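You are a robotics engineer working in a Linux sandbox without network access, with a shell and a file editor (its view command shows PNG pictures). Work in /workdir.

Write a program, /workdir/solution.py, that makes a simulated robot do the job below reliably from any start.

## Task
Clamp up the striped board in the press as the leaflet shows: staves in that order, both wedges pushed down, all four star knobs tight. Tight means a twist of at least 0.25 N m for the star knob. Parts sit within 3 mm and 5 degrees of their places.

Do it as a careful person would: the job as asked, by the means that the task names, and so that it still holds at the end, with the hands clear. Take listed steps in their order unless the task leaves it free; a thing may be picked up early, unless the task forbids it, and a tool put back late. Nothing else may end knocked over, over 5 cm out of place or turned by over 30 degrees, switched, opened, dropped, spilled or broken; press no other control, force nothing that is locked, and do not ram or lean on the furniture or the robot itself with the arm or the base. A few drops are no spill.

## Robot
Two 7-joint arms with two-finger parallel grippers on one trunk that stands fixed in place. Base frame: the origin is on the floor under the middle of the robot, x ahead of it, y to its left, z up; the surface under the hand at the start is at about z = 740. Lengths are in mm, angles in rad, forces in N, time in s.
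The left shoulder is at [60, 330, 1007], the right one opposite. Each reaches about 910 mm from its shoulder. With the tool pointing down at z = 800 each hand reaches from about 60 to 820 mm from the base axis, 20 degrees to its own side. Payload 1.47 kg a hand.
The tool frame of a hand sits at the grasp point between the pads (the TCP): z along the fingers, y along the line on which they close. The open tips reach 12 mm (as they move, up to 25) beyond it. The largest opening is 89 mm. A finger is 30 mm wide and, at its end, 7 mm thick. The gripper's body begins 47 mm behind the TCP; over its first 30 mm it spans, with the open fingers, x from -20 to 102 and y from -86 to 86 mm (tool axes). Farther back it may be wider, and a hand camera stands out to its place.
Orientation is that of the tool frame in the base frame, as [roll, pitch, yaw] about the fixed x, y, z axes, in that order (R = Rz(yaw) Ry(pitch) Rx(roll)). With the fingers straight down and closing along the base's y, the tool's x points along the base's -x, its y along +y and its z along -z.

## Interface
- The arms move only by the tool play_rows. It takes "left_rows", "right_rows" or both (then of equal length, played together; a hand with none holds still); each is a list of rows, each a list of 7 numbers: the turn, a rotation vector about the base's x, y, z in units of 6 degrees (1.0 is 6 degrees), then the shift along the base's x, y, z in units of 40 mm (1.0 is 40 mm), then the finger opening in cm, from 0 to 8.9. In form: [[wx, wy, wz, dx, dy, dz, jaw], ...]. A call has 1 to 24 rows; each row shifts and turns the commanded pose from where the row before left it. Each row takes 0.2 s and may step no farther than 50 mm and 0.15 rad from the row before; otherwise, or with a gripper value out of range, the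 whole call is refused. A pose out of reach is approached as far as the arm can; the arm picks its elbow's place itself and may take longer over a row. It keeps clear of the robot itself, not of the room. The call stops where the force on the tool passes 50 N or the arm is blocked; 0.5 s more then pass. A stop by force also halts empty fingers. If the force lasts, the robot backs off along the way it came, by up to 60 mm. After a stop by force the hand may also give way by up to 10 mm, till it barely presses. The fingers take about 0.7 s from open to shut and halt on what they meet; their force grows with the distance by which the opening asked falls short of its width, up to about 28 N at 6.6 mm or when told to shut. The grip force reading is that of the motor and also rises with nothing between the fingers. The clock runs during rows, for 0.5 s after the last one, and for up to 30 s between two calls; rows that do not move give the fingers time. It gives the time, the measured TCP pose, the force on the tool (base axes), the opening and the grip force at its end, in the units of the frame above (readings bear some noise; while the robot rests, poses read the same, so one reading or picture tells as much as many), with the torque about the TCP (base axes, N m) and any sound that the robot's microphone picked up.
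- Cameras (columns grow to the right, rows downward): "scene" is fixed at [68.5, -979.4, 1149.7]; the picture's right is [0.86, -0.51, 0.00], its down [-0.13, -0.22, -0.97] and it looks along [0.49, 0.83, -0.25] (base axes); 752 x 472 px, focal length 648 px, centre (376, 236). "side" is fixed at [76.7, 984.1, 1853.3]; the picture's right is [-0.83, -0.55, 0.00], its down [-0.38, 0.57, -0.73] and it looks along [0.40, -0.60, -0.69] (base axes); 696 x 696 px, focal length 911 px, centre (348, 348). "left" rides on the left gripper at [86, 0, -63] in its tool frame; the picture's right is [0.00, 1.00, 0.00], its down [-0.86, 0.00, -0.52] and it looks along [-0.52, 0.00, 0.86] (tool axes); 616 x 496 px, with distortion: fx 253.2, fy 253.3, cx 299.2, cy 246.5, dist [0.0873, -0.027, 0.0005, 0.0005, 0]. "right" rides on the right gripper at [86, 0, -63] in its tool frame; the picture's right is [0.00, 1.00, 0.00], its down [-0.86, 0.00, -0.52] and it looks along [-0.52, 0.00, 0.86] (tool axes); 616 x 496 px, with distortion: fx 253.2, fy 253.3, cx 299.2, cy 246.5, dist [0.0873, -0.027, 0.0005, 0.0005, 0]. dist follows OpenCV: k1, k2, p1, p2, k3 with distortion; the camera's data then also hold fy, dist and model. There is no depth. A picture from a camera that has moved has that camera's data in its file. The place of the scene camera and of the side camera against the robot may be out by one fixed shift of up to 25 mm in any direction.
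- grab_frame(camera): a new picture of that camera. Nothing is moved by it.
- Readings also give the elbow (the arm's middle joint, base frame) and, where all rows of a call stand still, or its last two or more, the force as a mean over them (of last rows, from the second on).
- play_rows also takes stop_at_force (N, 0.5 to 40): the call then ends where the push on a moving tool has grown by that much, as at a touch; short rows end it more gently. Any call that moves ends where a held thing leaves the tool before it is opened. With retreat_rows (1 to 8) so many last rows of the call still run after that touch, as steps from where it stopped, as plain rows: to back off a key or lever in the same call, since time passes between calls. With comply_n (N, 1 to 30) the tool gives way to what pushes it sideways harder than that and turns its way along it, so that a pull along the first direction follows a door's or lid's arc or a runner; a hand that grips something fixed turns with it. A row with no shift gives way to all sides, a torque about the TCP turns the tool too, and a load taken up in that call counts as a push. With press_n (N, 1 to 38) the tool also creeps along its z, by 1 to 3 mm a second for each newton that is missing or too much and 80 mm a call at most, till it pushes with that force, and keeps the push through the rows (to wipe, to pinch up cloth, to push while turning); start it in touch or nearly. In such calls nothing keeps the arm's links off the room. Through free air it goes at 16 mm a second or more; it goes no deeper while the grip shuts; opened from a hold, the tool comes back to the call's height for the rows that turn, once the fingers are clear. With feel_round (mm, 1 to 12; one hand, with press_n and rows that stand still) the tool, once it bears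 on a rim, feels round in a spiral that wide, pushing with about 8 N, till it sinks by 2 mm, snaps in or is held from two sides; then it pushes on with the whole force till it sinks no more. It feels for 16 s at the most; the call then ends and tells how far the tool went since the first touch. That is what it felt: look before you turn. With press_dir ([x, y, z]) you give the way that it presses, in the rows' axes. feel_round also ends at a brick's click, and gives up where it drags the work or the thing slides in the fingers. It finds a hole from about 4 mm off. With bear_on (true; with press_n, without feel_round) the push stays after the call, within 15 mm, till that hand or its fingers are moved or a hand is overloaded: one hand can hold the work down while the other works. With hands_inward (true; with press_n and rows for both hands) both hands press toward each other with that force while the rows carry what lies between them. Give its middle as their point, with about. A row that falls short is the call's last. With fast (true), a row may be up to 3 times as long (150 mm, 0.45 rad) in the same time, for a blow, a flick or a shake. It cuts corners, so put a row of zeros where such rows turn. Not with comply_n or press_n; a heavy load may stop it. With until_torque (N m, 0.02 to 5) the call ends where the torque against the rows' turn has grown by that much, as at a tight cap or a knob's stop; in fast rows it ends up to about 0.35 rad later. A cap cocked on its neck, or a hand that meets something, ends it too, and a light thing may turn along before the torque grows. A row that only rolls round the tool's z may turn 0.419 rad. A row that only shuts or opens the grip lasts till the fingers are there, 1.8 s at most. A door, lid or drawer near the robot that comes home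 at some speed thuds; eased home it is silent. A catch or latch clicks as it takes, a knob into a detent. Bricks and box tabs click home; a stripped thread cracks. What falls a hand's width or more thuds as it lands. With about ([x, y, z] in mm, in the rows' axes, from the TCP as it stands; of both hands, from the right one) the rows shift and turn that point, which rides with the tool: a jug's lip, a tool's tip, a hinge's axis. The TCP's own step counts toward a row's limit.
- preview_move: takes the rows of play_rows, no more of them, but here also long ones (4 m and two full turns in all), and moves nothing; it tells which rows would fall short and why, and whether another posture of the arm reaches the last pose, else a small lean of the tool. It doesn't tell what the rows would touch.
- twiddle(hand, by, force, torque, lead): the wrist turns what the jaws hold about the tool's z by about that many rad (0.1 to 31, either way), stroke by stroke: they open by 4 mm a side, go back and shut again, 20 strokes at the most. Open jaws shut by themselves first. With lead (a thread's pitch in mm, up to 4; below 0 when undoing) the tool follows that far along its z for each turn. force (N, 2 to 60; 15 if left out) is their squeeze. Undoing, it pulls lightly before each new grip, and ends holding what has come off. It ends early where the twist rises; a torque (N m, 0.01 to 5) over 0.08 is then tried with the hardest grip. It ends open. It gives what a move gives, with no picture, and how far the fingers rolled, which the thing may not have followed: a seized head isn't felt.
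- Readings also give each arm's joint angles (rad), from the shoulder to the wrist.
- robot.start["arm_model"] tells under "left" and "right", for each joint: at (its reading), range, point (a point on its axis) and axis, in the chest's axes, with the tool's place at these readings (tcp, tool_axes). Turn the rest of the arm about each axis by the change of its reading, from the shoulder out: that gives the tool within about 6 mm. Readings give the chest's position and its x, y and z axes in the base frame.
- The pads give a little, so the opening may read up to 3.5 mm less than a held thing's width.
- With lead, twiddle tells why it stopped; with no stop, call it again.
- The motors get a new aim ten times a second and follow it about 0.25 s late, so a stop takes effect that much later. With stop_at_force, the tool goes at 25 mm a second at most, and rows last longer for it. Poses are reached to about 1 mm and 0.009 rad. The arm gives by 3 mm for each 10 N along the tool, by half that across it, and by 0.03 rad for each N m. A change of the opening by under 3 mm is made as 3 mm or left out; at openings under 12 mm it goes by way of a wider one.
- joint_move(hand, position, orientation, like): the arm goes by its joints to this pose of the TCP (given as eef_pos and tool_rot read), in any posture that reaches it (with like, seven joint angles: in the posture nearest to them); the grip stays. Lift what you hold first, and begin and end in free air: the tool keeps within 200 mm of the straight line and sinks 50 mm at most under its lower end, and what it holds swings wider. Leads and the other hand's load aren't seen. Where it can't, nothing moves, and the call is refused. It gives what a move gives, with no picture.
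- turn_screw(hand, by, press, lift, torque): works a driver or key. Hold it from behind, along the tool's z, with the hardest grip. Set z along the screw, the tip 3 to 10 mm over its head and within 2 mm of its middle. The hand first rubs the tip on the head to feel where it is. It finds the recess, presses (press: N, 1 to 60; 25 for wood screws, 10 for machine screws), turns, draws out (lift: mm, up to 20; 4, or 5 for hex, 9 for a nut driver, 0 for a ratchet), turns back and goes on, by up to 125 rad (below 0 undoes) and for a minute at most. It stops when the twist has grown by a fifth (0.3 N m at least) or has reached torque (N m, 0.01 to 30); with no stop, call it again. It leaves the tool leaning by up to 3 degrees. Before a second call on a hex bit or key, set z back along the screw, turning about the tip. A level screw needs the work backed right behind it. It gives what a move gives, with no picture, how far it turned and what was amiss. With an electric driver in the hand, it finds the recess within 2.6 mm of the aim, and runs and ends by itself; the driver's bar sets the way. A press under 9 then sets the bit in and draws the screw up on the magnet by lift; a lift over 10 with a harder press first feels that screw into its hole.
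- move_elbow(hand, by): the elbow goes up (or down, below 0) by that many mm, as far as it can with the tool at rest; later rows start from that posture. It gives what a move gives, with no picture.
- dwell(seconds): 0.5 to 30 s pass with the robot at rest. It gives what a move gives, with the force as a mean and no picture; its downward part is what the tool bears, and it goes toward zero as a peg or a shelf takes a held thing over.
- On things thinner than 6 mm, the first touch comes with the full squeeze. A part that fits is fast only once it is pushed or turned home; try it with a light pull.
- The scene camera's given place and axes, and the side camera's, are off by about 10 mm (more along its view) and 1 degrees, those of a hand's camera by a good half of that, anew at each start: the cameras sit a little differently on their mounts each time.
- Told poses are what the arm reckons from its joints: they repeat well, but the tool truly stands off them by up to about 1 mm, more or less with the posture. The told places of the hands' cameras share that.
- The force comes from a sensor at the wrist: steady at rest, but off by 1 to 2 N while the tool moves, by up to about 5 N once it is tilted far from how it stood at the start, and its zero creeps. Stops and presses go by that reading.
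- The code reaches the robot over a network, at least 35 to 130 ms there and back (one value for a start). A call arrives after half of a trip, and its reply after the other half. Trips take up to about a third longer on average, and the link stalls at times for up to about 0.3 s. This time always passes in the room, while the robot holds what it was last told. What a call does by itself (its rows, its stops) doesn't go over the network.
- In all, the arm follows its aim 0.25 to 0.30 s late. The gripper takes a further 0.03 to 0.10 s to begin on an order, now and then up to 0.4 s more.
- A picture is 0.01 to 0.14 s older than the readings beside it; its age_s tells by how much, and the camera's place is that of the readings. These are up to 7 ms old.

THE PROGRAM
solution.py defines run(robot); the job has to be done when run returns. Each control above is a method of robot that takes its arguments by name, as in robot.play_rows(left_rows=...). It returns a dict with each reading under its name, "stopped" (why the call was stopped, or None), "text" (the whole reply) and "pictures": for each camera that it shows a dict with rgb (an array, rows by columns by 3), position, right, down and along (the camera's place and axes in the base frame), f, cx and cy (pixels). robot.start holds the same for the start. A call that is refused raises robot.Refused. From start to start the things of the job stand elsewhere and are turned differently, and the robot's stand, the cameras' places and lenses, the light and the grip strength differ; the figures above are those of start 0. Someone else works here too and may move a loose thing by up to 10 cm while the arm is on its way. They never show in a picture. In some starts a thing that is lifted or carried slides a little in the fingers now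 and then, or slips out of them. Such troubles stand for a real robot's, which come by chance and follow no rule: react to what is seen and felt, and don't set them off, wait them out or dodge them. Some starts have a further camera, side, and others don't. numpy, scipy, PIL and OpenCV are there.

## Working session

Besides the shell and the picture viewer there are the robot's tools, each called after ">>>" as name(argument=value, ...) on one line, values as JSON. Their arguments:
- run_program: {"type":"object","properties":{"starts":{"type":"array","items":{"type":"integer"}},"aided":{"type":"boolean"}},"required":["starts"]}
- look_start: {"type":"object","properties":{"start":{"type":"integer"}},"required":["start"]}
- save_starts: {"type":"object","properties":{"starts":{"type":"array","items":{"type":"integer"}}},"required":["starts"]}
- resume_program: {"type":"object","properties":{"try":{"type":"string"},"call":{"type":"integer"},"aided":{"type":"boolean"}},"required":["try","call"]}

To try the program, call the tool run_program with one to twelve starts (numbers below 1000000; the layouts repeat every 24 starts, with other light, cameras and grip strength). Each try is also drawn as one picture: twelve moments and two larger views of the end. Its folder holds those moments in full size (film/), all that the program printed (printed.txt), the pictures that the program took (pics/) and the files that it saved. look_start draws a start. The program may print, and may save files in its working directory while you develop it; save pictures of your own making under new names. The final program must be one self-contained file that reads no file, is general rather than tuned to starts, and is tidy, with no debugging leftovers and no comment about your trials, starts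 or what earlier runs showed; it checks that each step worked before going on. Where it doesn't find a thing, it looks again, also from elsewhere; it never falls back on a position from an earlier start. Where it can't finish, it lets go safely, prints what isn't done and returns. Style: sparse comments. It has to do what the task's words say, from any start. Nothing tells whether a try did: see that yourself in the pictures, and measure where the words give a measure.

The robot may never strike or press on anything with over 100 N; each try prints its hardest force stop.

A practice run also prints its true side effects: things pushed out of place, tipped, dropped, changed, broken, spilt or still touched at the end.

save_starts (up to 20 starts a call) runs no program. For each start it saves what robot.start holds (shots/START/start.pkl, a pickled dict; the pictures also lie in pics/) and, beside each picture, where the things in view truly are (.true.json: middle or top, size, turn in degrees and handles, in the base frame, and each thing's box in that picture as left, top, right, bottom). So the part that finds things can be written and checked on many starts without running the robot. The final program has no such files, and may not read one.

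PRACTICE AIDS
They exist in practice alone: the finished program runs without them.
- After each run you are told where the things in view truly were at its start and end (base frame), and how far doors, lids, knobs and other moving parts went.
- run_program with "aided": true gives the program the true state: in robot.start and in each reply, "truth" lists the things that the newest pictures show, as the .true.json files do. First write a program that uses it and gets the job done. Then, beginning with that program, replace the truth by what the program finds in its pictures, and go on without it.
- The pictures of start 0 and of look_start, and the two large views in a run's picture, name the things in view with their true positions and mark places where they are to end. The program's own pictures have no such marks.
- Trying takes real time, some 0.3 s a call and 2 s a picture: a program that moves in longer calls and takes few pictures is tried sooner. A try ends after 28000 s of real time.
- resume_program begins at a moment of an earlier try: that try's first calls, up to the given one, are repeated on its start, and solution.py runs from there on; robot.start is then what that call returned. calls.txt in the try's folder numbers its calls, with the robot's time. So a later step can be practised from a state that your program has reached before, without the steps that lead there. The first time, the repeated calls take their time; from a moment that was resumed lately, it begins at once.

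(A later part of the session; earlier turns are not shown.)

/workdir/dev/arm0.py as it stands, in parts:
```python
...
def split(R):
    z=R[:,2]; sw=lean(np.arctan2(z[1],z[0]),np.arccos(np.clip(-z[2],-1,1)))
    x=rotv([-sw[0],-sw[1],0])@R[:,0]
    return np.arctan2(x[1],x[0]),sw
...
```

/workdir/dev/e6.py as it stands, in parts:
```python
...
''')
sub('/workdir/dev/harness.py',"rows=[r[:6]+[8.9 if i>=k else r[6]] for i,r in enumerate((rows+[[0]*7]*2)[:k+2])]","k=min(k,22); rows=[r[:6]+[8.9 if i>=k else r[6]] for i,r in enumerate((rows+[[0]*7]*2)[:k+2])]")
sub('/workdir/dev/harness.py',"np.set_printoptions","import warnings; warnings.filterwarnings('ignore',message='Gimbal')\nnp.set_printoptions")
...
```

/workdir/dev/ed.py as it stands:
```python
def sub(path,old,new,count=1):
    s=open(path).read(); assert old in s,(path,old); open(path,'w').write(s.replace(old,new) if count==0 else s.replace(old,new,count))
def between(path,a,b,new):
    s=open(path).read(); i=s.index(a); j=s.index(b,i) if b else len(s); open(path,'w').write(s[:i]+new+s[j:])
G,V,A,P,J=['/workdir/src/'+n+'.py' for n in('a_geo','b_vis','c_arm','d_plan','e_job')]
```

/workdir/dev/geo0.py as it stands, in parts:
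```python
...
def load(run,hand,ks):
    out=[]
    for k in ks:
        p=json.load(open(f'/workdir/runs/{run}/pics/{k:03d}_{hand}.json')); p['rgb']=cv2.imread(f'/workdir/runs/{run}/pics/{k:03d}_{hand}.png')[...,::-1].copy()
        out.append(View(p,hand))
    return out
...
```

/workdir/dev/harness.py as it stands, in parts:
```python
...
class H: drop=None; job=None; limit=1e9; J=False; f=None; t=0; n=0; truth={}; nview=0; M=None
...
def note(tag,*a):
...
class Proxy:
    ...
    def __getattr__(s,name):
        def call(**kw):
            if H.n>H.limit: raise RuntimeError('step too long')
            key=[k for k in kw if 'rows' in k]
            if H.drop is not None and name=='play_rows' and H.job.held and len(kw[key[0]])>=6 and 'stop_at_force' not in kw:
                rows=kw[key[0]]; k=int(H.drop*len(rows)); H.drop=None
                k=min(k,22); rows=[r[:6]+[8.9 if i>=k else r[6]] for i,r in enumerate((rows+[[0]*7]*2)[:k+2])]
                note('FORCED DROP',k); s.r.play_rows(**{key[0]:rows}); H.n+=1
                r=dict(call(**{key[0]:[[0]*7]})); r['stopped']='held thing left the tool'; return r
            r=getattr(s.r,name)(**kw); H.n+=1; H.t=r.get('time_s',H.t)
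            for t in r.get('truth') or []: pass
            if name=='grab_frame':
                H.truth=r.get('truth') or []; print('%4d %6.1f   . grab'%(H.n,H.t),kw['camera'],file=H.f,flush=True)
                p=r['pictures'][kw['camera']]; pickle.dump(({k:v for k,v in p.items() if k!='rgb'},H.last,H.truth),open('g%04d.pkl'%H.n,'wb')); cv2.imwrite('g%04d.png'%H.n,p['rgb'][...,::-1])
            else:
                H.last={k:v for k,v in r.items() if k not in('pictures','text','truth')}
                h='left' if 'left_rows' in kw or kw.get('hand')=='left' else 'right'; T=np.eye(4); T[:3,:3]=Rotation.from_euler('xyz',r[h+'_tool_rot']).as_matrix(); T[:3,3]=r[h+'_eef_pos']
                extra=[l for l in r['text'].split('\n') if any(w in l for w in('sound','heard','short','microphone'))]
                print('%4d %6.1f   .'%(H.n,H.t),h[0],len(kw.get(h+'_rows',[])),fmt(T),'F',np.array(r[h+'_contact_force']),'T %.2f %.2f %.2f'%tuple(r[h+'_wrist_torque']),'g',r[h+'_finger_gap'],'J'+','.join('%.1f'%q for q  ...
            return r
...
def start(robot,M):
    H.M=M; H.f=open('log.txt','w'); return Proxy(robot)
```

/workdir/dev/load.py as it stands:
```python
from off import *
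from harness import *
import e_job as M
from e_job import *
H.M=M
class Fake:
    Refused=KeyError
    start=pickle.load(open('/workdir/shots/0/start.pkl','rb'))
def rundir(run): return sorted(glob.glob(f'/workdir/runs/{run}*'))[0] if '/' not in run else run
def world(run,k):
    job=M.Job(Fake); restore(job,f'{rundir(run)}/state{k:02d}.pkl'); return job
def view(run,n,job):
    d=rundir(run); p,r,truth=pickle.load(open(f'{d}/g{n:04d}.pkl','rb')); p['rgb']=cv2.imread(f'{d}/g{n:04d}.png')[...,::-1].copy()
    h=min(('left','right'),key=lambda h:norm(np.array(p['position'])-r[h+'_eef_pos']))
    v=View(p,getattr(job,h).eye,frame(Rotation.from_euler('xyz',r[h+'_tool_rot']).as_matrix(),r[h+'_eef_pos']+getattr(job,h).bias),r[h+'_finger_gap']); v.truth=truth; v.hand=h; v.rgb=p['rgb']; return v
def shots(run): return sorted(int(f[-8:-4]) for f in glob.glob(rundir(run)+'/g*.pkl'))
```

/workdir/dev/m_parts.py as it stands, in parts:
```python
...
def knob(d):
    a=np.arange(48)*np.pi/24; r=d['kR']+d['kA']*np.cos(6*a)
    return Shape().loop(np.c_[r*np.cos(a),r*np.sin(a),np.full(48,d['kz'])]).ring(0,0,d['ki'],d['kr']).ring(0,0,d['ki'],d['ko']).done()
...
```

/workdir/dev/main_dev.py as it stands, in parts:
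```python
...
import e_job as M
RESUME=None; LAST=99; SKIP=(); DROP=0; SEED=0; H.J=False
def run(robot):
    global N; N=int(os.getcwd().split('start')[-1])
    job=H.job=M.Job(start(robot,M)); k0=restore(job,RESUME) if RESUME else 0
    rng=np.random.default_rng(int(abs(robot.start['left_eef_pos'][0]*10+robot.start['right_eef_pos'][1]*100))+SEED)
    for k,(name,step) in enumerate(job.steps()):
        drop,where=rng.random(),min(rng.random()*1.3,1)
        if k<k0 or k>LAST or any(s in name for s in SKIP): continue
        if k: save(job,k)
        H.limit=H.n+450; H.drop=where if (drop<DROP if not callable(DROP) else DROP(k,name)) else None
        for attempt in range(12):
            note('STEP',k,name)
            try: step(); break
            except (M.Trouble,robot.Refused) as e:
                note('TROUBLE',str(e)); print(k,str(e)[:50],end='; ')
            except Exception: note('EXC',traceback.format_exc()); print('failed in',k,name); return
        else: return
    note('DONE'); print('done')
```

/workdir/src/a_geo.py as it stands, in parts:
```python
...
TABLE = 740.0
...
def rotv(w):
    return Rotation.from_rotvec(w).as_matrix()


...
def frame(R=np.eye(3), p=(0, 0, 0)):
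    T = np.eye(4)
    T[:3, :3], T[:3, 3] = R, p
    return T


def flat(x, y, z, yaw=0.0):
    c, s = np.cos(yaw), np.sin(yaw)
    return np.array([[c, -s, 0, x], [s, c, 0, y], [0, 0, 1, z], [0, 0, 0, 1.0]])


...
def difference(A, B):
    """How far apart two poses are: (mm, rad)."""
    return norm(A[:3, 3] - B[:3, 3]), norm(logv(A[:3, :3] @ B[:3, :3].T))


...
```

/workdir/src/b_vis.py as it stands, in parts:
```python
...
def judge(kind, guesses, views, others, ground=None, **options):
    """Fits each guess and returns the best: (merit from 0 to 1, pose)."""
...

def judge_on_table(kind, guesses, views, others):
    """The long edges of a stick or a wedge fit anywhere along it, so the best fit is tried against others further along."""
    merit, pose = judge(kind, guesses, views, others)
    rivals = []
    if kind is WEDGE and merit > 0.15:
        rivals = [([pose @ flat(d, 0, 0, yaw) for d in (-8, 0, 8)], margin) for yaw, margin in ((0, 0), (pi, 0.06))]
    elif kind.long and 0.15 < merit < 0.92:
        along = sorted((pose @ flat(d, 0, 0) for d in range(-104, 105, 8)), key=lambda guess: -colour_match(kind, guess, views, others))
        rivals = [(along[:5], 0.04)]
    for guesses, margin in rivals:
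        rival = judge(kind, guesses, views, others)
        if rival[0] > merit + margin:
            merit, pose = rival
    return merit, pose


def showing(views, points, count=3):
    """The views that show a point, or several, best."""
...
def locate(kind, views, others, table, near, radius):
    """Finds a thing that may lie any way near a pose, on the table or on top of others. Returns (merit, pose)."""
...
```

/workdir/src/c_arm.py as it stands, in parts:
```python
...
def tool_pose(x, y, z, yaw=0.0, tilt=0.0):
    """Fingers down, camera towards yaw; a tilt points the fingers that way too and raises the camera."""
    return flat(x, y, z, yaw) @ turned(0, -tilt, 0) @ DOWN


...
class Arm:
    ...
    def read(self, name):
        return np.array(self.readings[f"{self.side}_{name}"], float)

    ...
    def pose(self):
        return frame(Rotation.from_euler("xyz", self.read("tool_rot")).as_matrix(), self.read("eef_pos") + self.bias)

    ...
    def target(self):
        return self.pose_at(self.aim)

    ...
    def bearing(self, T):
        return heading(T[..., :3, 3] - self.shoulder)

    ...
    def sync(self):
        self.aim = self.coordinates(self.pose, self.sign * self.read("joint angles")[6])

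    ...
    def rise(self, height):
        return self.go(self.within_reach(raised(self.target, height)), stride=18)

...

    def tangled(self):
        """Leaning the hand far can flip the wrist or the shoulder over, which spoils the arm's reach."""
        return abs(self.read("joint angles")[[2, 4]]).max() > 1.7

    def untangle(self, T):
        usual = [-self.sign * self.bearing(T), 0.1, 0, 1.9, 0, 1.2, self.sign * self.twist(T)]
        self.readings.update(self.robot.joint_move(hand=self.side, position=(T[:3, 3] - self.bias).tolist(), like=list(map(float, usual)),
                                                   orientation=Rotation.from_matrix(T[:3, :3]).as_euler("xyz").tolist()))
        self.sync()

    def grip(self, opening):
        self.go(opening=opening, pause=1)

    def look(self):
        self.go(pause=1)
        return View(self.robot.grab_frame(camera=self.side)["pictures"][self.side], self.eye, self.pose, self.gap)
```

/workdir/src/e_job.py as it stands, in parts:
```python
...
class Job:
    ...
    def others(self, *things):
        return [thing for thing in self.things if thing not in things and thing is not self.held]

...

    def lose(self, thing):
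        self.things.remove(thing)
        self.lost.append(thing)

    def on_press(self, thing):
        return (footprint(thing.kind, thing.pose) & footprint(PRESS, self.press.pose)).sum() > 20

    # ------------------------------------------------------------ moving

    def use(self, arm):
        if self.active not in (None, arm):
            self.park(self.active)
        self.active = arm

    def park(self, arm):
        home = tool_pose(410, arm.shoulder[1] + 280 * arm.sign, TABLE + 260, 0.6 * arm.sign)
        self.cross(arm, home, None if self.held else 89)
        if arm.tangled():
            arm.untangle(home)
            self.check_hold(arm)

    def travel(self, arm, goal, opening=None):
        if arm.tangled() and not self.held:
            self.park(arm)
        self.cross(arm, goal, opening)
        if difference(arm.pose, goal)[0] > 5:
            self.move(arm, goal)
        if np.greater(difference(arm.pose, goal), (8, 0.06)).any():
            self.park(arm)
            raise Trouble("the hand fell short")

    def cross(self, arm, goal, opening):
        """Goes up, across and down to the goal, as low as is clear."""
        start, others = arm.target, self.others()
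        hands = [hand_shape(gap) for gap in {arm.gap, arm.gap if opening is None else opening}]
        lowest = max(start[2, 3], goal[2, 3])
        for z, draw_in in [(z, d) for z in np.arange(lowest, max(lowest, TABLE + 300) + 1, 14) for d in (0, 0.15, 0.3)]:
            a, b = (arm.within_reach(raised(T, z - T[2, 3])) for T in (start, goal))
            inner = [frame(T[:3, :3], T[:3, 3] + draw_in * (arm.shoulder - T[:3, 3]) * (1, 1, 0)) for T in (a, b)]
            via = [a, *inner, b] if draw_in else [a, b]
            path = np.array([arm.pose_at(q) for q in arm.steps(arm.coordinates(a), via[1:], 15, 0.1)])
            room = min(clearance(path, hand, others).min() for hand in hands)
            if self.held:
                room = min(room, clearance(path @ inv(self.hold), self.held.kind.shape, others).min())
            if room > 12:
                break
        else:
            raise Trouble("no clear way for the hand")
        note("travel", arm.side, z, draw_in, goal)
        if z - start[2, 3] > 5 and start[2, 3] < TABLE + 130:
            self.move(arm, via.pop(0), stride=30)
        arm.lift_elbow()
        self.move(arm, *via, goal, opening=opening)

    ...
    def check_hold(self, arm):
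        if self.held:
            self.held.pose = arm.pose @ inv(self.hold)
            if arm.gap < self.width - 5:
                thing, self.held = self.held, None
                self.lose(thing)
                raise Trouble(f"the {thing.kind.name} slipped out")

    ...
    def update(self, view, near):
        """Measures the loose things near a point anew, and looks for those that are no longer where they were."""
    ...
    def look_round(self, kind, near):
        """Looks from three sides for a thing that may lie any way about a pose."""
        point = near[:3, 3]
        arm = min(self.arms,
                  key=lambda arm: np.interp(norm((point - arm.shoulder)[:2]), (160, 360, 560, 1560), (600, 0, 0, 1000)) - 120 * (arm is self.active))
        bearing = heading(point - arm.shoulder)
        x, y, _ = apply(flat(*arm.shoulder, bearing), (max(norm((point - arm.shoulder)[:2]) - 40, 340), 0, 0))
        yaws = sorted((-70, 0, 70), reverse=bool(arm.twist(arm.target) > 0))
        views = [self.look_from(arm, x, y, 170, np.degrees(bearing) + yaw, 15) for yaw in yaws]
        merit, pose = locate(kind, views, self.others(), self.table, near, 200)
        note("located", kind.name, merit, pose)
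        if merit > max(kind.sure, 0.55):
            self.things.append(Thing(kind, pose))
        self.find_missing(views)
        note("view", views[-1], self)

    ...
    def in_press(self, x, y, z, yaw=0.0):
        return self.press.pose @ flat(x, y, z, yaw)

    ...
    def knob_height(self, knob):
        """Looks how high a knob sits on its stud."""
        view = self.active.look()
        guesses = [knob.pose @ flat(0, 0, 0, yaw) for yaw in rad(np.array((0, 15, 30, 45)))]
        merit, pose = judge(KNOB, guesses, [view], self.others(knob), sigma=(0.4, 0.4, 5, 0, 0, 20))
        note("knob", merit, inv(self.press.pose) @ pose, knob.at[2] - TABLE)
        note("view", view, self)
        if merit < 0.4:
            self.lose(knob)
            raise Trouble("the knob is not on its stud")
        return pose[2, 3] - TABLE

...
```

```bash
cd /workdir; cat > dev/e34.py <<'E'
from ed import *
between(A,'    def tangled(self):','    def grip(self, opening):','''    def tangled(self):
        """Leaning the hand far can flip the wrist or the shoulder over, which spoils the arm's reach."""
        joints = self.read("joint angles")
        return abs(joints[2]) > 1.55 or abs(joints[4]) > 2.4 or joints[5] < -0.4

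    def pose_for(self, joints):
        model = self.robot.start["arm_model"][self.side]
        T = frame(np.transpose(model["tool_axes"]), model["tcp"])
        for point, axis, angle in reversed(list(zip(np.array(model["point"]), np.array(model["axis"]), joints - model["at"]))):
            T = frame(rotv(angle * axis), point) @ frame(p=-point) @ T
        return frame(np.transpose(self.robot.start["chest axes"]), self.robot.start["chest position"]) @ T

    def untangle(self):
        """Goes up, and then by its joints to its usual posture; a long way is only granted in short stages."""
        self.rise(max(TABLE + 300 - self.target[2, 3], 1))
        usual = (-self.sign * self.bearing(self.pose), -0.3, 0, 2.1, 0, 1.3, 0)
        for joints in np.linspace(self.read("joint angles"), usual, 6)[1:]:
            T = self.pose_for(joints)
            with suppress(self.robot.Refused):
                self.readings.update(self.robot.joint_move(hand=self.side, position=T[:3, 3].tolist(), like=joints.tolist(),
                                                           orientation=Rotation.from_matrix(T[:3, :3]).as_euler("xyz").tolist()))
        self.sync()

''')
sub(J,'''        home = tool_pose(410, arm.shoulder[1] + 280 * arm.sign, TABLE + 260, 0.6 * arm.sign)
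        self.cross(arm, home, None if self.held else 89)
        if arm.tangled():
            arm.untangle(home)
            self.check_hold(arm)
''','''        self.cross(arm, tool_pose(410, arm.shoulder[1] + 280 * arm.sign, TABLE + 260, 0.6 * arm.sign), None if self.held else 89)
''')
sub(J,'''        if arm.tangled() and not self.held:
            self.park(arm)
''','')
sub(J,'''        """Goes up, across and down to the goal, as low as is clear."""
''','''        """Goes up, across and down to the goal, as low as is clear."""
        if arm.tangled():
            arm.untangle()
            self.check_hold(arm)
''')
E
cd dev; python e34.py; head -20 ../src/a_geo.py; python - <<'E'
from load import *
job=M.Job(Fake)
for f in sorted(glob.glob('/workdir/runs/0[2-4]*/g*.pkl')):
    p,r,t=pickle.load(open(f,'rb'))
    h=min(('left','right'),key=lambda h:norm(np.array(p['position'])-r[h+'_eef_pos']))
    arm=getattr(job,h); job.readings.update(r); q=arm.read('joint angles')
    if arm.tangled():
        T=arm.pose_for(q); usual=(-arm.sign*arm.bearing(arm.pose),-.3,0,2.1,0,1.3,0)
        P=np.array([arm.pose_for(j) for j in np.linspace(q,usual,30)])
        print(f.split('/')[3][:3]+f.split('/')[3][-3:],f[-8:-4],h[0],q,'err %.0f %.2f'%difference(T,arm.pose),'z0 %.0f min %.0f'%(T[2,3],P[:,2,3].min()),'x %.0f %.0f y %.0f %.0f'%(P[:,0,3].min(),P[:,0,3].max(),(P[:,1,3]*arm.sign).min(),(P[:,1,3]*arm.sign).max()),P[-1,:3,3])
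E
```

```text
"""Clamps up the striped board in the press: staves, wedges, bars, star knobs.

Lengths are in mm, angles in rad. A pose is a 4 x 4 matrix in the base frame unless its name says otherwise.
"""
from contextlib import suppress
from functools import partial
from itertools import product

import cv2
import numpy as np
from numpy import pi, radians as rad
from numpy.linalg import inv, norm
from scipy.spatial import ConvexHull
from scipy.spatial.transform import Rotation

TABLE = 740.0
ORDER = ("walnut", "ash", "padauk", "walnut", "padauk", "ash", "walnut")  # from the fence, as on the leaflet

# Places in the press frame: origin on the table under the middle of the fence's face, x towards the fence.
BED = 18.0
022157 0550 r [-0.8 -0.7  1.6  2.2  0.6  0.9  0.9] err 1 0.00 z0 909 min 909 x 342 401 y -17 51 [ 347.2  -50.5 1056.6]
022159 0424 l [-0.3 -1.2  1.6  2.5 -0.   0.   1.4] err 1 0.00 z0 944 min 944 x 243 317 y -133 -17 [ 261.2  -16.6 1056.6]
022159 0446 l [-2.   0.2  2.5  2.7 -0.7  0.8 -1. ] err 1 0.00 z0 833 min 819 x 367 434 y 179 231 [ 431.4  179.3 1056.6]
023173 0610 r [ 1.   0.8  0.1  2.1  0.4 -1.  -0.1] err 1 0.00 z0 840 min 840 x 306 455 y -210 13 [ 305.6  -13.2 1056.6]
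023178 0342 r [ 0.4  0.9  0.8  1.6  1.4 -1.1 -1.2] err 1 0.00 z0 851 min 851 x 382 595 y -201 92 [ 382.3  -91.8 1056.6]
023178 0355 r [ 0.4  0.9  0.8  1.6  1.5 -1.1 -1.2] err 1 0.00 z0 866 min 866 x 382 592 y -198 91 [ 381.8  -91.2 1056.6]
023181 0473 r [-1.4 -0.1  2.7  2.4 -1.6  1.1  2.4] err 0 0.00 z0 934 min 934 x 312 397 y -59 45 [ 312.1  -18.4 1056.6]
023181 0484 r [-1.8 -0.6  2.6  1.7  0.   1.2 -0.8] err 0 0.00 z0 833 min 833 x 345 429 y -35 48 [ 345.2  -48.5 1056.6]
023182 0563 r [-1.4 -0.7  1.8  2.   1.2  1.   1.5] err 1 0.00 z0 879 min 879 x 368 483 y -26 79 [ 372.7  -79.4 1056.6]
023182 0800 l [-0.7  1.1  1.   2.   0.  -0.6 -1. ] err 0 0.00 z0 901 min 861 x 455 753 y 147 263 [ 455.2  263.2 1056.6]
023187 0268 r [-0.5 -0.9  1.6  2.4 -0.8  0.3  2.1] err 1 0.00 z0 930 min 930 x 313 375 y -73 19 [ 312.5  -18.8 1056.6]
023187 0279 r [-1.8 -0.7  2.6  1.5  0.1  1.3 -0.8] err 1 0.00 z0 832 min 832 x 323 429 y -98 28 [ 323.4  -27.9 1056.6]
023187 0533 l [-1.8 -0.4  2.5  2.  -0.   1.  -0.8] err 1 0.00 z0 834 min 834 x 382 434 y 55 91 [ 381.6   90.8 1056.6]
023191 0419 r [-0.5  1.1  1.2  2.6 -0.  -0.7 -1.2] err 1 0.00 z0 827 min 735 x 339 424 y -54 42 [ 338.8  -42.1 1056.6]
024236 0402 r [ 0.9  1.2  0.5  0.7  1.8 -1.1 -1.6] err 0 0.00 z0 849 min 849 x 352 610 y -309 56 [ 352.2  -55.7 1056.6]
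024236 0506 r [-0.5 -0.9  1.6  2.5 -0.8  0.3  2.1] err 0 0.00 z0 934 min 934 x 312 374 y -72 18 [ 311.9  -18.3 1056.6]
024236 0515 r [-1.8 -0.7  2.6  1.6  0.1  1.2 -0.8] err 0 0.00 z0 833 min 833 x 334 429 y -65 38 [ 334.3  -37.8 1056.6]
024236 0884 r [-2.4 -0.5  2.3  2.5 -0.2 -0.7  0.5] err 1 0.00 z0 872 min 872 x 461 641 y 341 363 [ 460.6 -340.6 1056.6]
024236 0900 r [-1.6 -0.9  2.1  2.4 -0.7 -1.2  0.8] err 0 0.00 z0 830 min 830 x 337 481 y -113 40 [ 336.9  -40.2 1056.6]
024240 0848 r [ 2.3 -0.7 -2.   2.4  0.5 -0.7 -0.9] err 1 0.00 z0 873 min 873 x 460 663 y 273 312 [ 460.3 -311.9 1056.6]
024240 0865 r [ 1.9  0.5 -1.1  2.4  2.5  0.7 -2.3] err 0 0.00 z0 829 min 829 x 272 426 y -129 40 [ 336.2  -39.6 1056.6]
032322 0333 r [ 0.4  0.9  0.8  1.6  1.4 -1.1 -1.2] err 1 0.00 z0 849 min 849 x 382 592 y -198 91 [ 381.9  -91.2 1056.6]
040336 1067 r [ 2.1  1.1 -0.8  2.3  1.  -0.7  0.4] err 0 0.00 z0 827 min 754 x 280 381 y -167 -1 [ 285.6    1.2 1056.6]
041360 0084 r [ 2.1 -1.5 -1.7  2.4 -0.8  0.3 -0.9] err 0 0.00 z0 929 min 929 x 367 521 y -4 155 [ 367.4  -72.9 1056.6]
041362 0145 l [ 2.2 -0.7 -1.7  2.4  1.1  0.5 -2.3] err 0 0.00 z0 930 min 930 x 367 463 y -3 73 [ 367.8   73.3 1056.6]
041362 0157 l [ 2.2 -0.2 -1.8  2.4 -0.6  0.9 -0.7] err 0 0.00 z0 832 min 832 x 430 455 y 231 238 [ 448.4  231.4 1056.6]
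041367 0152 l [ 2.1 -0.8 -1.6  2.4  0.9  0.4 -2.1] err 0 0.00 z0 929 min 929 x 379 468 y 25 87 [ 378.8   87.1 1056.6]
041367 0162 l [ 3.1 -0.8 -2.1  1.8 -0.9  1.4 -0.3] err 1 0.00 z0 832 min 832 x 379 470 y 25 98 [ 378.8   87.1 1056.6]
041369 0538 r [-0.8 -0.6  1.6  2.2  0.5  0.9  0.9] err 1 0.00 z0 909 min 909 x 345 401 y -14 51 [ 348.   -51.3 1056.6]
041369 0542 r [-1.7 -0.6  2.5  1.6  0.1  1.3 -0.8] err 0 0.00 z0 876 min 876 x 335 426 y -60 38 [ 334.5  -38.  1056.6]
041369 0553 r [-2.2 -0.5  2.6  2.3  1.8  1.3 -2.6] err 1 0.00 z0 827 min 827 x 312 432 y -45 49 [ 345.8  -49.  1056.6]
041371 0442 r [-0.5 -0.9  1.6  2.4 -0.9  0.4  2.1] err 0 0.00 z0 933 min 933 x 311 374 y -72 18 [ 311.3  -17.8 1056.6]
041371 0451 r [-1.8 -0.7  2.6  1.6  0.1  1.2 -0.8] err 0 0.00 z0 834 min 834 x 335 430 y -65 38 [ 334.5  -38.  1056.6]
041371 0970 l [ 2.6  0.4 -1.9  2.4  0.2  0.8  1.2] err 1 0.00 z0 910 min 856 x 368 397 y 73 94 [ 383.8   93.9 1056.6]
042365 0363 r [-0.2 -1.5  1.7  2.5  1.   0.3  0.7] err 1 0.00 z0 929 min 929 x 109 287 y -157 -25 [ 245.3   25.4 1056.6]
042365 0375 r [-1.1  0.7  1.6  2.5 -0.5  0.7  1.9] err 0 0.00 z0 833 min 784 x 360 407 y 88 150 [ 379.8  -88.4 1056.6]
042365 0385 r [-1.8  0.   2.7  2.4 -0.4  1.   2.2] err 1 0.00 z0 876 min 870 x 364 381 y 74 94 [ 368.2  -73.9 1056.6]
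042365 0395 r [-2.1 -0.9  2.6  1.3  0.8  1.  -1.3] err 1 0.00 z0 833 min 833 x 355 581 y -165 59 [ 355.3  -59.1 1056.6]
042365 0685 r [ 0.7  0.7 -0.1  1.2 -2.8 -1.2  1.7] err 1 0.00 z0 911 min 911 x 325 545 y -243 29 [ 324.9  -29.3 1056.6]
042366 0296 l [ 2.  -1.2 -1.6  2.5  0.1  0.3 -1.6] err 1 0.00 z0 929 min 929 x 379 486 y 27 104 [ 379.    87.4 1056.6]
042368 0259 r [ 2.2  0.7 -0.8  2.2  1.6 -0.7 -0.4] err 1 0.00 z0 929 min 879 x 251 348 y -226 -5 [ 280.     5.  1056.6]
042370 0462 r [ 1.3  0.8 -0.5  1.5  2.6 -0.5 -1.7] err 1 0.00 z0 850 min 850 x 382 627 y -139 91 [ 381.8  -91.2 1056.6]
042370 0625 r [-0.8 -0.7  1.6  2.2  0.5  0.9  0.9] err 0 0.00 z0 910 min 910 x 342 400 y -17 50 [ 346.9  -50.1 1056.6]
042370 0629 r [-1.7 -0.6  2.5  1.6  0.1  1.3 -0.8] err 1 0.00 z0 864 min 864 x 334 425 y -62 37 [ 333.9  -37.5 1056.6]
042370 0640 r [-2.3 -0.4  2.6  2.3  1.7  1.4 -2.7] err 0 0.00 z0 829 min 829 x 306 401 y -23 43 [ 339.7  -43.  1056.6]
042372 0101 l [-1.9 -0.4  2.6  1.9 -0.1  1.1 -0.9] err 1 0.00 z0 834 min 834 x 390 462 y 55 103 [ 390.1  102.7 1056.6]
042374 0296 r [ 2.5 -0.6 -1.9  2.2  1.1  0.7 -2.3] err 1 0.00 z0 928 min 928 x 322 413 y -66 31 [ 326.9  -31.  1056.6]
042374 0691 r [-0.5  1.3  1.1  2.4 -0.4 -0.5 -1.1] err 1 0.00 z0 828 min 706 x 339 457 y -87 42 [ 339.   -42.3 1056.6]
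```

```bash
cd /workdir; cat > dev/res_stuck.py <<'E'
import sys; sys.path[:0]=['/workdir/src','/workdir/dev']
from replay import *
H.J=True; H.f=None
def run(robot):
    p=start(robot,M); p.start={**Fake.start,**robot.start}
    job=H.job=M.Job(p)
    arm=min(job.arms,key=lambda a:a.pose[2,3]); arm.opening=0 if arm.gap<45 else 89
    print(arm.read('joint angles'),fmt(arm.pose),arm.tangled())
    arm.untangle()
    print(open('log.txt').read())
E
cp dev/res_stuck.py solution.py
```

```text
(no output)
```

>>> resume_program(try="042_start368", call=265)

```text
start 368: the program ran to its end; ended at 427 s after 6 calls; force stops 0; side effects: stave is still touched; picture: runs/047_start368/film.png
truly, at the start (base frame, mm): walnut stave middle [490.0, 368.0, 751.0], turned 98.0 degrees; ash stave middle [802.0, 445.0, 751.0], turned 62.0 degrees; padauk stave middle [553.0, 408.0, 751.0], turned -86.0 degrees; walnut stave middle [679.0, 383.0, 751.0], turned -78.0 degrees; padauk stave middle [369.0, 343.0, 751.0], turned -119.0 degrees; ash stave middle [610.0, 406.0, 751.0], turned -93.0 degrees; walnut stave middle [466.0, -234.0, 751.0], turned 21.0 degrees; yellow wedge middle [444.0, 44.0, 765.0], turned 45.0 degrees; blue clamping bar middle [693.0, -93.0, 751.0], turned -84.0 degrees; yellow wedge middle [626.0, -394.0, 765.0], turned -142.0 degrees; blue clamping bar middle [670.0, -154.0, 751.0], turned -90.0 degrees; star knob middle [762.0, -233.0, 771.0], turned -83.0 degrees; star knob middle [770.0, -303.0, 771.0], turned -83.0 degrees; star knob middle [832.0, -225.0, 771.0], turned -83.0 degrees; star knob middle [840.0, -295.0, 771.0], turned -83.0 degrees; cell cover middle [440.0, -810.0, 751.0], turned -90.0 degrees
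truly, at the end (base frame, mm): walnut stave middle [657.0, 99.0, 769.0], turned 90.0 degrees; ash stave middle [617.0, 99.0, 769.0], turned 90.0 degrees; padauk stave middle [674.0, 100.0, 769.0], turned -90.0 degrees; walnut stave middle [721.0, 100.0, 769.0], turned -90.0 degrees; padauk stave middle [640.0, 99.0, 769.0], turned -90.0 degrees; ash stave middle [697.0, 99.0, 769.0], turned -90.0 degrees; walnut stave middle [296.0, 0.0, 1034.0], turned 55.0 degrees; yellow wedge middle [444.0, 44.0, 765.0], turned 45.0 degrees; blue clamping bar middle [693.0, -93.0, 751.0], turned -84.0 degrees; yellow wedge middle [626.0, -394.0, 765.0], turned -142.0 degrees; blue clamping bar middle [670.0, -154.0, 751.0], turned -90.0 degrees; star knob middle [762.0, -233.0, 771.0], turned -83.0 degrees; star knob middle [770.0, -303.0, 771.0], turned -83.0 degrees; star knob middle [832.0, -225.0, 771.0], turned -83.0 degrees; star knob middle [840.0, -295.0, 771.0], turned -83.0 degrees
[ 2.1  0.9 -0.8  2.2  1.5 -0.6 -0.2] <377.4 114.6 884.5 y15.5 t69.9> True
   1  420.6   . r 9 <377.3 114.8 1040.3 y15.5 t69.8> F [ 0.3  0.2 -1. ] T -0.02 -0.08 -0.01 g 17.9 J2.1,0.4,-0.8,2.0,1.8,-0.8,-0.9  
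   2  421.8   . r 0 <385.5 198.4 1026.8 y28.4 t60.1> F [ 0.4 -0.1 -1.1] T 0.02 -0.04 0.07 g 17.9 J1.9,0.3,-0.6,2.0,1.4,-0.4,-0.7 {'hand': 'right', 'position': [385.71605615702424, 198.70100824556997, 1027.3050553056958], 'like': [1.9078242299965098, 0.2992, -0.6607999999999999, 2.0463999999999998, 1.4032, -0.356, -0.7024], 'orientation': [-2.746457938125933, -1.0000035242916785, 0.27486925238453797]} 
   3  423.1   . r 0 <351.0 237.1 1037.0 y40.8 t52.8> F [ 0.3  0.1 -1.7] T 0.07 -0.03 0.05 g 17.9 J1.6,0.1,-0.4,2.1,1.0,0.1,-0.5 {'hand': 'right', 'position': [350.9678961870587, 237.6450636392066, 1037.2629947379069], 'like': [1.6686484599930198, 0.14940000000000003, -0.4956, 2.0598, 1.0524, 0.05800000000000005, -0.5267999999999999], 'orientation': [-2.601637095650643, -0.7862457456847426, 0.4844389838815635]} 
   4  424.3   . r 0 <305.3 213.9 1051.3 y52.5 t42.7> F [ 0.3 -0.1 -0.8] T 0.02 0.04 0.06 g 17.9 J1.6,-0.0,-0.5,2.1,0.7,0.5,-0.3 {'hand': 'right', 'position': [305.3254718578007, 214.3631988203737, 1051.0793935944032], 'like': [1.4294726899895296, -0.00039999999999995595, -0.3304, 2.0732, 0.7016, 0.472, -0.35119999999999996], 'orientation': [-2.6404682811942606, -0.581350574687025, 0.7611416606080579]} 
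   5  425.6   . r 0 <281.5 129.6 1052.5 y58.4 t25.9> F [ 0.4  0.1 -1.1] T 0.01 0.06 0.05 g 17.9 J1.2,-0.2,-0.1,2.1,0.4,0.9,-0.2 {'hand': 'right', 'position': [281.8088571712627, 129.90632146330998, 1052.4446221099593], 'like': [1.1902969199860396, -0.15019999999999994, -0.1652, 2.0866000000000002, 0.3508, 0.8860000000000001, -0.17559999999999998], 'orientation': [-2.8284707810910876, -0.33252154365356335, 0.9655181393924077]} 
   6  426.9   . r 0 <292.8 -3.8 1056.8 y54.7 t2.5> F [ 0.5  0.  -1. ] T 0.00 0.05 0.01 g 17.9 J0.9,-0.3,0.0,2.1,0.0,1.3,-0.0 {'hand': 'right', 'position': [292.6968052578953, -3.649832516192737, 1056.766024286171], 'like': [0.9511211499825497, -0.3, 0.0, 2.1, 0.0, 1.3, 0.0], 'orientation': [-3.141584519520821, -0.041644546836072216, 0.951125029187595]}
```

>>> resume_program(try="042_start368", call=269)

```text
start 368: the program ran to its end; ended at 429 s after 6 calls; force stops 0; side effects: stave is still touched; picture: runs/048_start368/film.png
truly, at the start (base frame, mm): walnut stave middle [490.0, 368.0, 751.0], turned 98.0 degrees; ash stave middle [802.0, 445.0, 751.0], turned 62.0 degrees; padauk stave middle [553.0, 408.0, 751.0], turned -86.0 degrees; walnut stave middle [679.0, 383.0, 751.0], turned -78.0 degrees; padauk stave middle [369.0, 343.0, 751.0], turned -119.0 degrees; ash stave middle [610.0, 406.0, 751.0], turned -93.0 degrees; walnut stave middle [466.0, -234.0, 751.0], turned 21.0 degrees; yellow wedge middle [444.0, 44.0, 765.0], turned 45.0 degrees; blue clamping bar middle [693.0, -93.0, 751.0], turned -84.0 degrees; yellow wedge middle [626.0, -394.0, 765.0], turned -142.0 degrees; blue clamping bar middle [670.0, -154.0, 751.0], turned -90.0 degrees; star knob middle [762.0, -233.0, 771.0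], turned -83.0 degrees; star knob middle [770.0, -303.0, 771.0], turned -83.0 degrees; star knob middle [832.0, -225.0, 771.0], turned -83.0 degrees; star knob middle [840.0, -295.0, 771.0], turned -83.0 degrees; cell cover middle [440.0, -810.0, 751.0], turned -90.0 degrees
truly, at the end (base frame, mm): walnut stave middle [657.0, 99.0, 769.0], turned 90.0 degrees; ash stave middle [617.0, 99.0, 769.0], turned 90.0 degrees; padauk stave middle [674.0, 100.0, 769.0], turned -90.0 degrees; walnut stave middle [721.0, 100.0, 769.0], turned -90.0 degrees; padauk stave middle [640.0, 99.0, 769.0], turned -90.0 degrees; ash stave middle [697.0, 99.0, 769.0], turned -90.0 degrees; walnut stave middle [610.0, 216.0, 1197.0], turned 170.0 degrees; yellow wedge middle [444.0, 44.0, 765.0], turned 45.0 degrees; blue clamping bar middle [693.0, -93.0, 751.0], turned -84.0 degrees; yellow wedge middle [626.0, -394.0, 765.0], turned -142.0 degrees; blue clamping bar middle [670.0, -154.0, 751.0], turned -90.0 degrees; star knob middle [762.0, -233.0, 771.0], turned -83.0 degrees; star knob middle [770.0, -303.0, 771.0], turned -83.0 degrees; star knob middle [832.0, -225.0, 771.0], turned -83.0 degrees; star knob middle [840.0, -295.0, 771.0], turned -83.0 degrees
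[ 0.9  1.2  0.4  0.5  2.7 -1.7 -3. ] <370.5 93.0 892.6 y53.6 t11.7> True
   1  425.7   . r 9 <369.7 91.0 908.0 y53.5 t11.5> F [ 0.5 -0.3 -1. ] T 0.04 0.05 -0.01 g 17.9 J1.0,1.1,0.2,0.5,2.9,-1.7,-3.0   right hand out of reach, approached as far as the arm can: row 2 (row 2: joint 6, 7 at its end (1 is at the shoulder); short by 17.0 mm and 0.0 rad)
   2  427.3   . r 0 <543.4 126.9 1015.2 y33.1 t46.5> F [ 0.2 -0.1 -1.1] T 0.01 -0.06 0.03 g 17.9 J1.0,0.8,0.1,0.8,2.4,-1.1,-2.5 {'hand': 'right', 'position': [543.549240393262, 126.6083001289197, 1015.5969782366159], 'like': [0.9521030498051369, 0.8416, 0.1496, 0.8376, 2.2816, -1.068, -2.4224], 'orientation': [2.6868203222703446, -0.698276183713511, 0.7501376571770516]} 
   3  429.0   . r 0 <590.5 203.1 1197.8 y40.4 t77.8> F [ 0.2  0.  -1.2] T 0.01 -0.10 0.03 g 17.9 J0.9,0.6,0.2,1.1,1.7,-0.5,-1.8 {'hand': 'right', 'position': [590.6251109597332, 203.16779249681136, 1198.2950235519472], 'like': [0.9482060996102739, 0.5562, 0.1122, 1.1532, 1.7111999999999998, -0.476, -1.8168], 'orientation': [2.599234395938693, -1.3226673754441112, 1.1306715612770395]}
```

```bash
cd /workdir; python - <<'E'
s=open('dev/harness.py').read()
s=s.replace("""            r=getattr(s.r,name)(**kw); H.n+=1;""","""            try: r=getattr(s.r,name)(**kw)
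            except s.Refused as e: note('REFUSED',name,str(e)[:90]); raise
            H.n+=1;""").replace("{k:v for k,v in kw.items() if 'rows' not in k} or ''","{k:v for k,v in kw.items() if 'rows' not in k and k not in('position','like','orientation')} or ''")
open('dev/harness.py','w').write(s)
E
sed -i 's/^    arm.untangle()/    arm.untangle(); arm.untangle()/' dev/res_stuck.py; cp dev/res_stuck.py solution.py
```

```text
(no output)
```

>>> resume_program(try="042_start368", call=269)

```text
start 368: the program ran to its end; ended at 436 s after 12 calls; force stops 0; side effects: stave is still touched; picture: runs/049_start368/film.png
truly, at the start (base frame, mm): walnut stave middle [490.0, 368.0, 751.0], turned 98.0 degrees; ash stave middle [802.0, 445.0, 751.0], turned 62.0 degrees; padauk stave middle [553.0, 408.0, 751.0], turned -86.0 degrees; walnut stave middle [679.0, 383.0, 751.0], turned -78.0 degrees; padauk stave middle [369.0, 343.0, 751.0], turned -119.0 degrees; ash stave middle [610.0, 406.0, 751.0], turned -93.0 degrees; walnut stave middle [466.0, -234.0, 751.0], turned 21.0 degrees; yellow wedge middle [444.0, 44.0, 765.0], turned 45.0 degrees; blue clamping bar middle [693.0, -93.0, 751.0], turned -84.0 degrees; yellow wedge middle [626.0, -394.0, 765.0], turned -142.0 degrees; blue clamping bar middle [670.0, -154.0, 751.0], turned -90.0 degrees; star knob middle [762.0, -233.0, 771.0], turned -83.0 degrees; star knob middle [770.0, -303.0, 771.0], turned -83.0 degrees; star knob middle [832.0, -225.0, 771.0], turned -83.0 degrees; star knob middle [840.0, -295.0, 771.0], turned -83.0 degrees; cell cover middle [440.0, -810.0, 751.0], turned -90.0 degrees
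truly, at the end (base frame, mm): walnut stave middle [657.0, 99.0, 769.0], turned 90.0 degrees; ash stave middle [617.0, 99.0, 769.0], turned 90.0 degrees; padauk stave middle [674.0, 100.0, 769.0], turned -90.0 degrees; walnut stave middle [721.0, 100.0, 769.0], turned -90.0 degrees; padauk stave middle [640.0, 99.0, 769.0], turned -90.0 degrees; ash stave middle [697.0, 99.0, 769.0], turned -90.0 degrees; walnut stave middle [344.0, -44.0, 1034.0], turned 45.0 degrees; yellow wedge middle [444.0, 44.0, 765.0], turned 45.0 degrees; blue clamping bar middle [693.0, -93.0, 751.0], turned -84.0 degrees; yellow wedge middle [626.0, -394.0, 765.0], turned -142.0 degrees; blue clamping bar middle [670.0, -154.0, 751.0], turned -90.0 degrees; star knob middle [762.0, -233.0, 771.0], turned -83.0 degrees; star knob middle [770.0, -303.0, 771.0], turned -83.0 degrees; star knob middle [832.0, -225.0, 771.0], turned -83.0 degrees; star knob middle [840.0, -295.0, 771.0], turned -83.0 degrees
[ 0.9  1.2  0.4  0.5  2.7 -1.7 -3. ] <370.5 93.0 892.6 y53.6 t11.7> True
   1  425.7   . r 9 <369.7 91.0 908.0 y53.5 t11.5> F [ 0.5 -0.3 -1. ] T 0.04 0.05 -0.01 g 17.9 J1.0,1.1,0.2,0.5,2.9,-1.7,-3.0   right hand out of reach, approached as far as the arm can: row 2 (row 2: joint 6, 7 at its end (1 is at the shoulder); short by 17.0 mm and 0.0 rad)
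   2  427.3   . r 0 <543.4 126.9 1015.2 y33.1 t46.5> F [ 0.2 -0.1 -1.1] T 0.01 -0.06 0.03 g 17.9 J1.0,0.8,0.1,0.8,2.4,-1.1,-2.5 {'hand': 'right'} 
   3  429.0   . r 0 <590.5 203.1 1197.8 y40.4 t77.8> F [ 0.2  0.  -1.2] T 0.01 -0.10 0.03 g 17.9 J0.9,0.6,0.2,1.1,1.7,-0.5,-1.8 {'hand': 'right'} 
   3  429.0 REFUSED joint_move it found no way there; nothing moved
   3  429.0 REFUSED joint_move it found no way there; nothing moved
   3  429.0 REFUSED joint_move it found no way there; nothing moved
   4  429.9   . r 1 <590.4 203.0 1199.3 y40.3 t77.8> F [ 0.1  0.1 -1.1] T 0.00 -0.09 0.02 g 17.9 J0.9,0.6,0.2,1.1,1.7,-0.5,-1.8  
   5  431.2   . r 0 <554.8 238.6 1268.1 | 147.8 -81.7 83.1> F [-0.1  0.7 -1.2] T 0.03 -0.09 -0.02 g 17.9 J0.8,0.4,0.2,1.3,1.3,-0.2,-1.4 {'hand': 'right'} 
   6  432.4   . r 0 <489.5 248.9 1267.3 y67.8 t74.2> F [ 0.1  0.2 -1.1] T 0.02 -0.03 0.04 g 17.9 J0.9,0.2,0.1,1.5,1.0,0.2,-1.1 {'hand': 'right'} 
   7  433.6   . r 0 <425.1 209.0 1207.9 y70.1 t54.8> F [ 0.   0.4 -1. ] T -0.01 0.00 0.01 g 17.9 J0.9,0.0,-0.0,1.7,0.7,0.6,-0.7 {'hand': 'right'} 
   8  434.8   . r 0 <376.6 107.4 1123.2 y61.5 t29.8> F [ 0.4  0.  -1.1] T 0.02 0.05 0.06 g 17.9 J0.9,-0.1,-0.0,1.9,0.3,0.9,-0.4 {'hand': 'right'} 
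   9  436.2   . r 0 <342.0 -46.2 1057.1 y45.2 t2.4> F [ 0.5 -0.1 -0.9] T 0.01 0.05 0.01 g 17.9 J0.8,-0.3,0.0,2.1,0.0,1.3,-0.0 {'hand': 'right'}
```

```bash
cd /workdir; cat > dev/e35.py <<'E'
from ed import *
sub(A,'''        usual = (-self.sign * self.bearing(self.pose), -0.3, 0, 2.1, 0, 1.3, 0)
        for joints in np.linspace(self.read("joint angles"), usual, 6)[1:]:
''','''        start, usual = self.read("joint angles"), (-self.sign * self.bearing(self.pose), -0.3, 0, 2.1, 0, 1.3, 0)
        for joints in np.linspace(start, usual, int(abs(start - usual).max() / 0.4) + 2)[1:]:
''')
sub(A,"TABLE + 300 - self.target","TABLE + 320 - self.target")
sub(J,'''        merit, pose = locate(kind, views, self.others(), self.table, near, 200)
''','''        finds = [locate(kind, views, self.others(), self.table, near, 200)]
        if kind is KNOB:
            finds += [judge_on_stud(place, views, self.others()) for place in self.free_studs() if showing(views, place[:3, 3])]
        merit, pose = max(finds, key=lambda find: find[0])
''')
sub(J,'''    # ------------------------------------------------------------ moving
''','''    def free_studs(self):
        places = [self.in_press(x, y, THREAD_TOP) for x, y in product(STUD_X, BAR_Y)]
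        return [place for place in places if all(thing.kind is not KNOB or difference(thing.pose, place)[0] > 20 for thing in self.others())]

    # ------------------------------------------------------------ moving
''')
sub(J,'''        guesses = [knob.pose @ flat(0, 0, 0, yaw) for yaw in rad(np.array((0, 15, 30, 45)))]
        merit, pose = judge(KNOB, guesses, [view], self.others(knob), sigma=(0.4, 0.4, 5, 0, 0, 20))
''','''        merit, pose = judge_on_stud(knob.pose, [view], self.others(knob))
''')
sub(V,'''def judge_on_table(kind, guesses, views, others):''','''def judge_on_stud(pose, views, others):
    guesses = [pose @ flat(0, 0, 0, yaw) for yaw in rad(np.array((0, 15, 30, 45)))]
    return judge(KNOB, guesses, views, others, sigma=(0.4, 0.4, 5, 0, 0, 20))


def judge_on_table(kind, guesses, views, others):''')
E
cd dev; python e35.py; cat > t_stud.py <<'E'
from load import *
part=int(sys.argv[1])
runs=[os.path.basename(os.path.dirname(d)) for d in sorted(glob.glob('/workdir/runs/0[2-4]*/log.txt'))][::-1][part::2]
for run in runs:
    k=0; cnt=0
    for l in open(rundir(run)+'/log.txt'):
        w=l.split()
        if len(w)>3 and w[2]=='STEP': k=int(w[3])
        if len(w)>3 and w[2]=='located' and w[3]=='knob' and k>12 and cnt<3:
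            n0=int(w[0]); cnt+=1
            try: job=world(run,k); V=[view(run,n,job) for n in [n for n in shots(run) if n<=n0][-3:]]
            except Exception: continue
            tr=[t['centre'] for v in V for t in v.truth if t['name']=='star knob']; t0=time.time()
            print(run,n0,w[4],[('%.2f'%judge_on_stud(p,V,job.others())[0])+'*'*any(norm(p[:3,3]-c)<12 for c in tr) for p in job.free_studs() if showing(V,p[:3,3])],'%.1fs'%(time.time()-t0),flush=True)
E
python t_stud.py 0 > ../tmp/a.txt & python t_stud.py 1 > ../tmp/b.txt; wait; cat ../tmp/a.txt ../tmp/b.txt | grep -e "0\.[3-9][0-9]['*]" -e '\*'; wc -l ../tmp/a.txt ../tmp/b.txt; tail -3 ../tmp/a.txt
```

```text
042_start378 721 0.81 ['0.81*'] 0.2s
042_start372 543 0.75 ['0.75*'] 0.2s
042_start361 498 0.77 ['0.77*', '0.00'] 0.3s
041_start373 532 0.78 ['0.78*'] 0.3s
041_start360 537 0.74 ['0.74*', '0.00'] 0.4s
042_start379 523 0.21 ['0.75*', '0.00'] 0.4s
042_start379 592 0.85 ['0.77*'] 0.2s
042_start379 685 0.75 ['0.74*'] 0.2s
041_start380 591 0.76 ['0.76*'] 0.2s
023_start173 403 0.78 ['0.34', '0.17', '0.00'] 0.5s
  34 ../tmp/a.txt
  32 ../tmp/b.txt
  66 total
023_start182 466 0.83 ['0.00', '0.00'] 0.3s
023_start182 499 0.79 [] 0.0s
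022_start149 539 0.76 [] 0.0s
```

```bash
cd /workdir; cp -r src tmp/src_bak10; sed -e "s/^RESUME=None; LAST=99; SKIP=(); DROP=0; SEED=0; H.J=False/RESUME=None; LAST=99; SKIP=('run it','tighten','again'); DROP=lambda k,name: ('put on' in name and (k+N)%4<2) or k==N%3+5 or k==(N*5)%12+1; SEED=0; H.J=True/" -e 's/range(12)/range(16)/' -e 's/H.n+450/H.n+650/' dev/main_dev.py > solution.py; head -5 solution.py
```

```text
import sys; sys.path[:0]=['/workdir/src','/workdir/dev']
from harness import *
import e_job as M
RESUME=None; LAST=99; SKIP=('run it','tighten','again'); DROP=lambda k,name: ('put on' in name and (k+N)%4<2) or k==N%3+5 or k==(N*5)%12+1; SEED=0; H.J=True
def run(robot):
```

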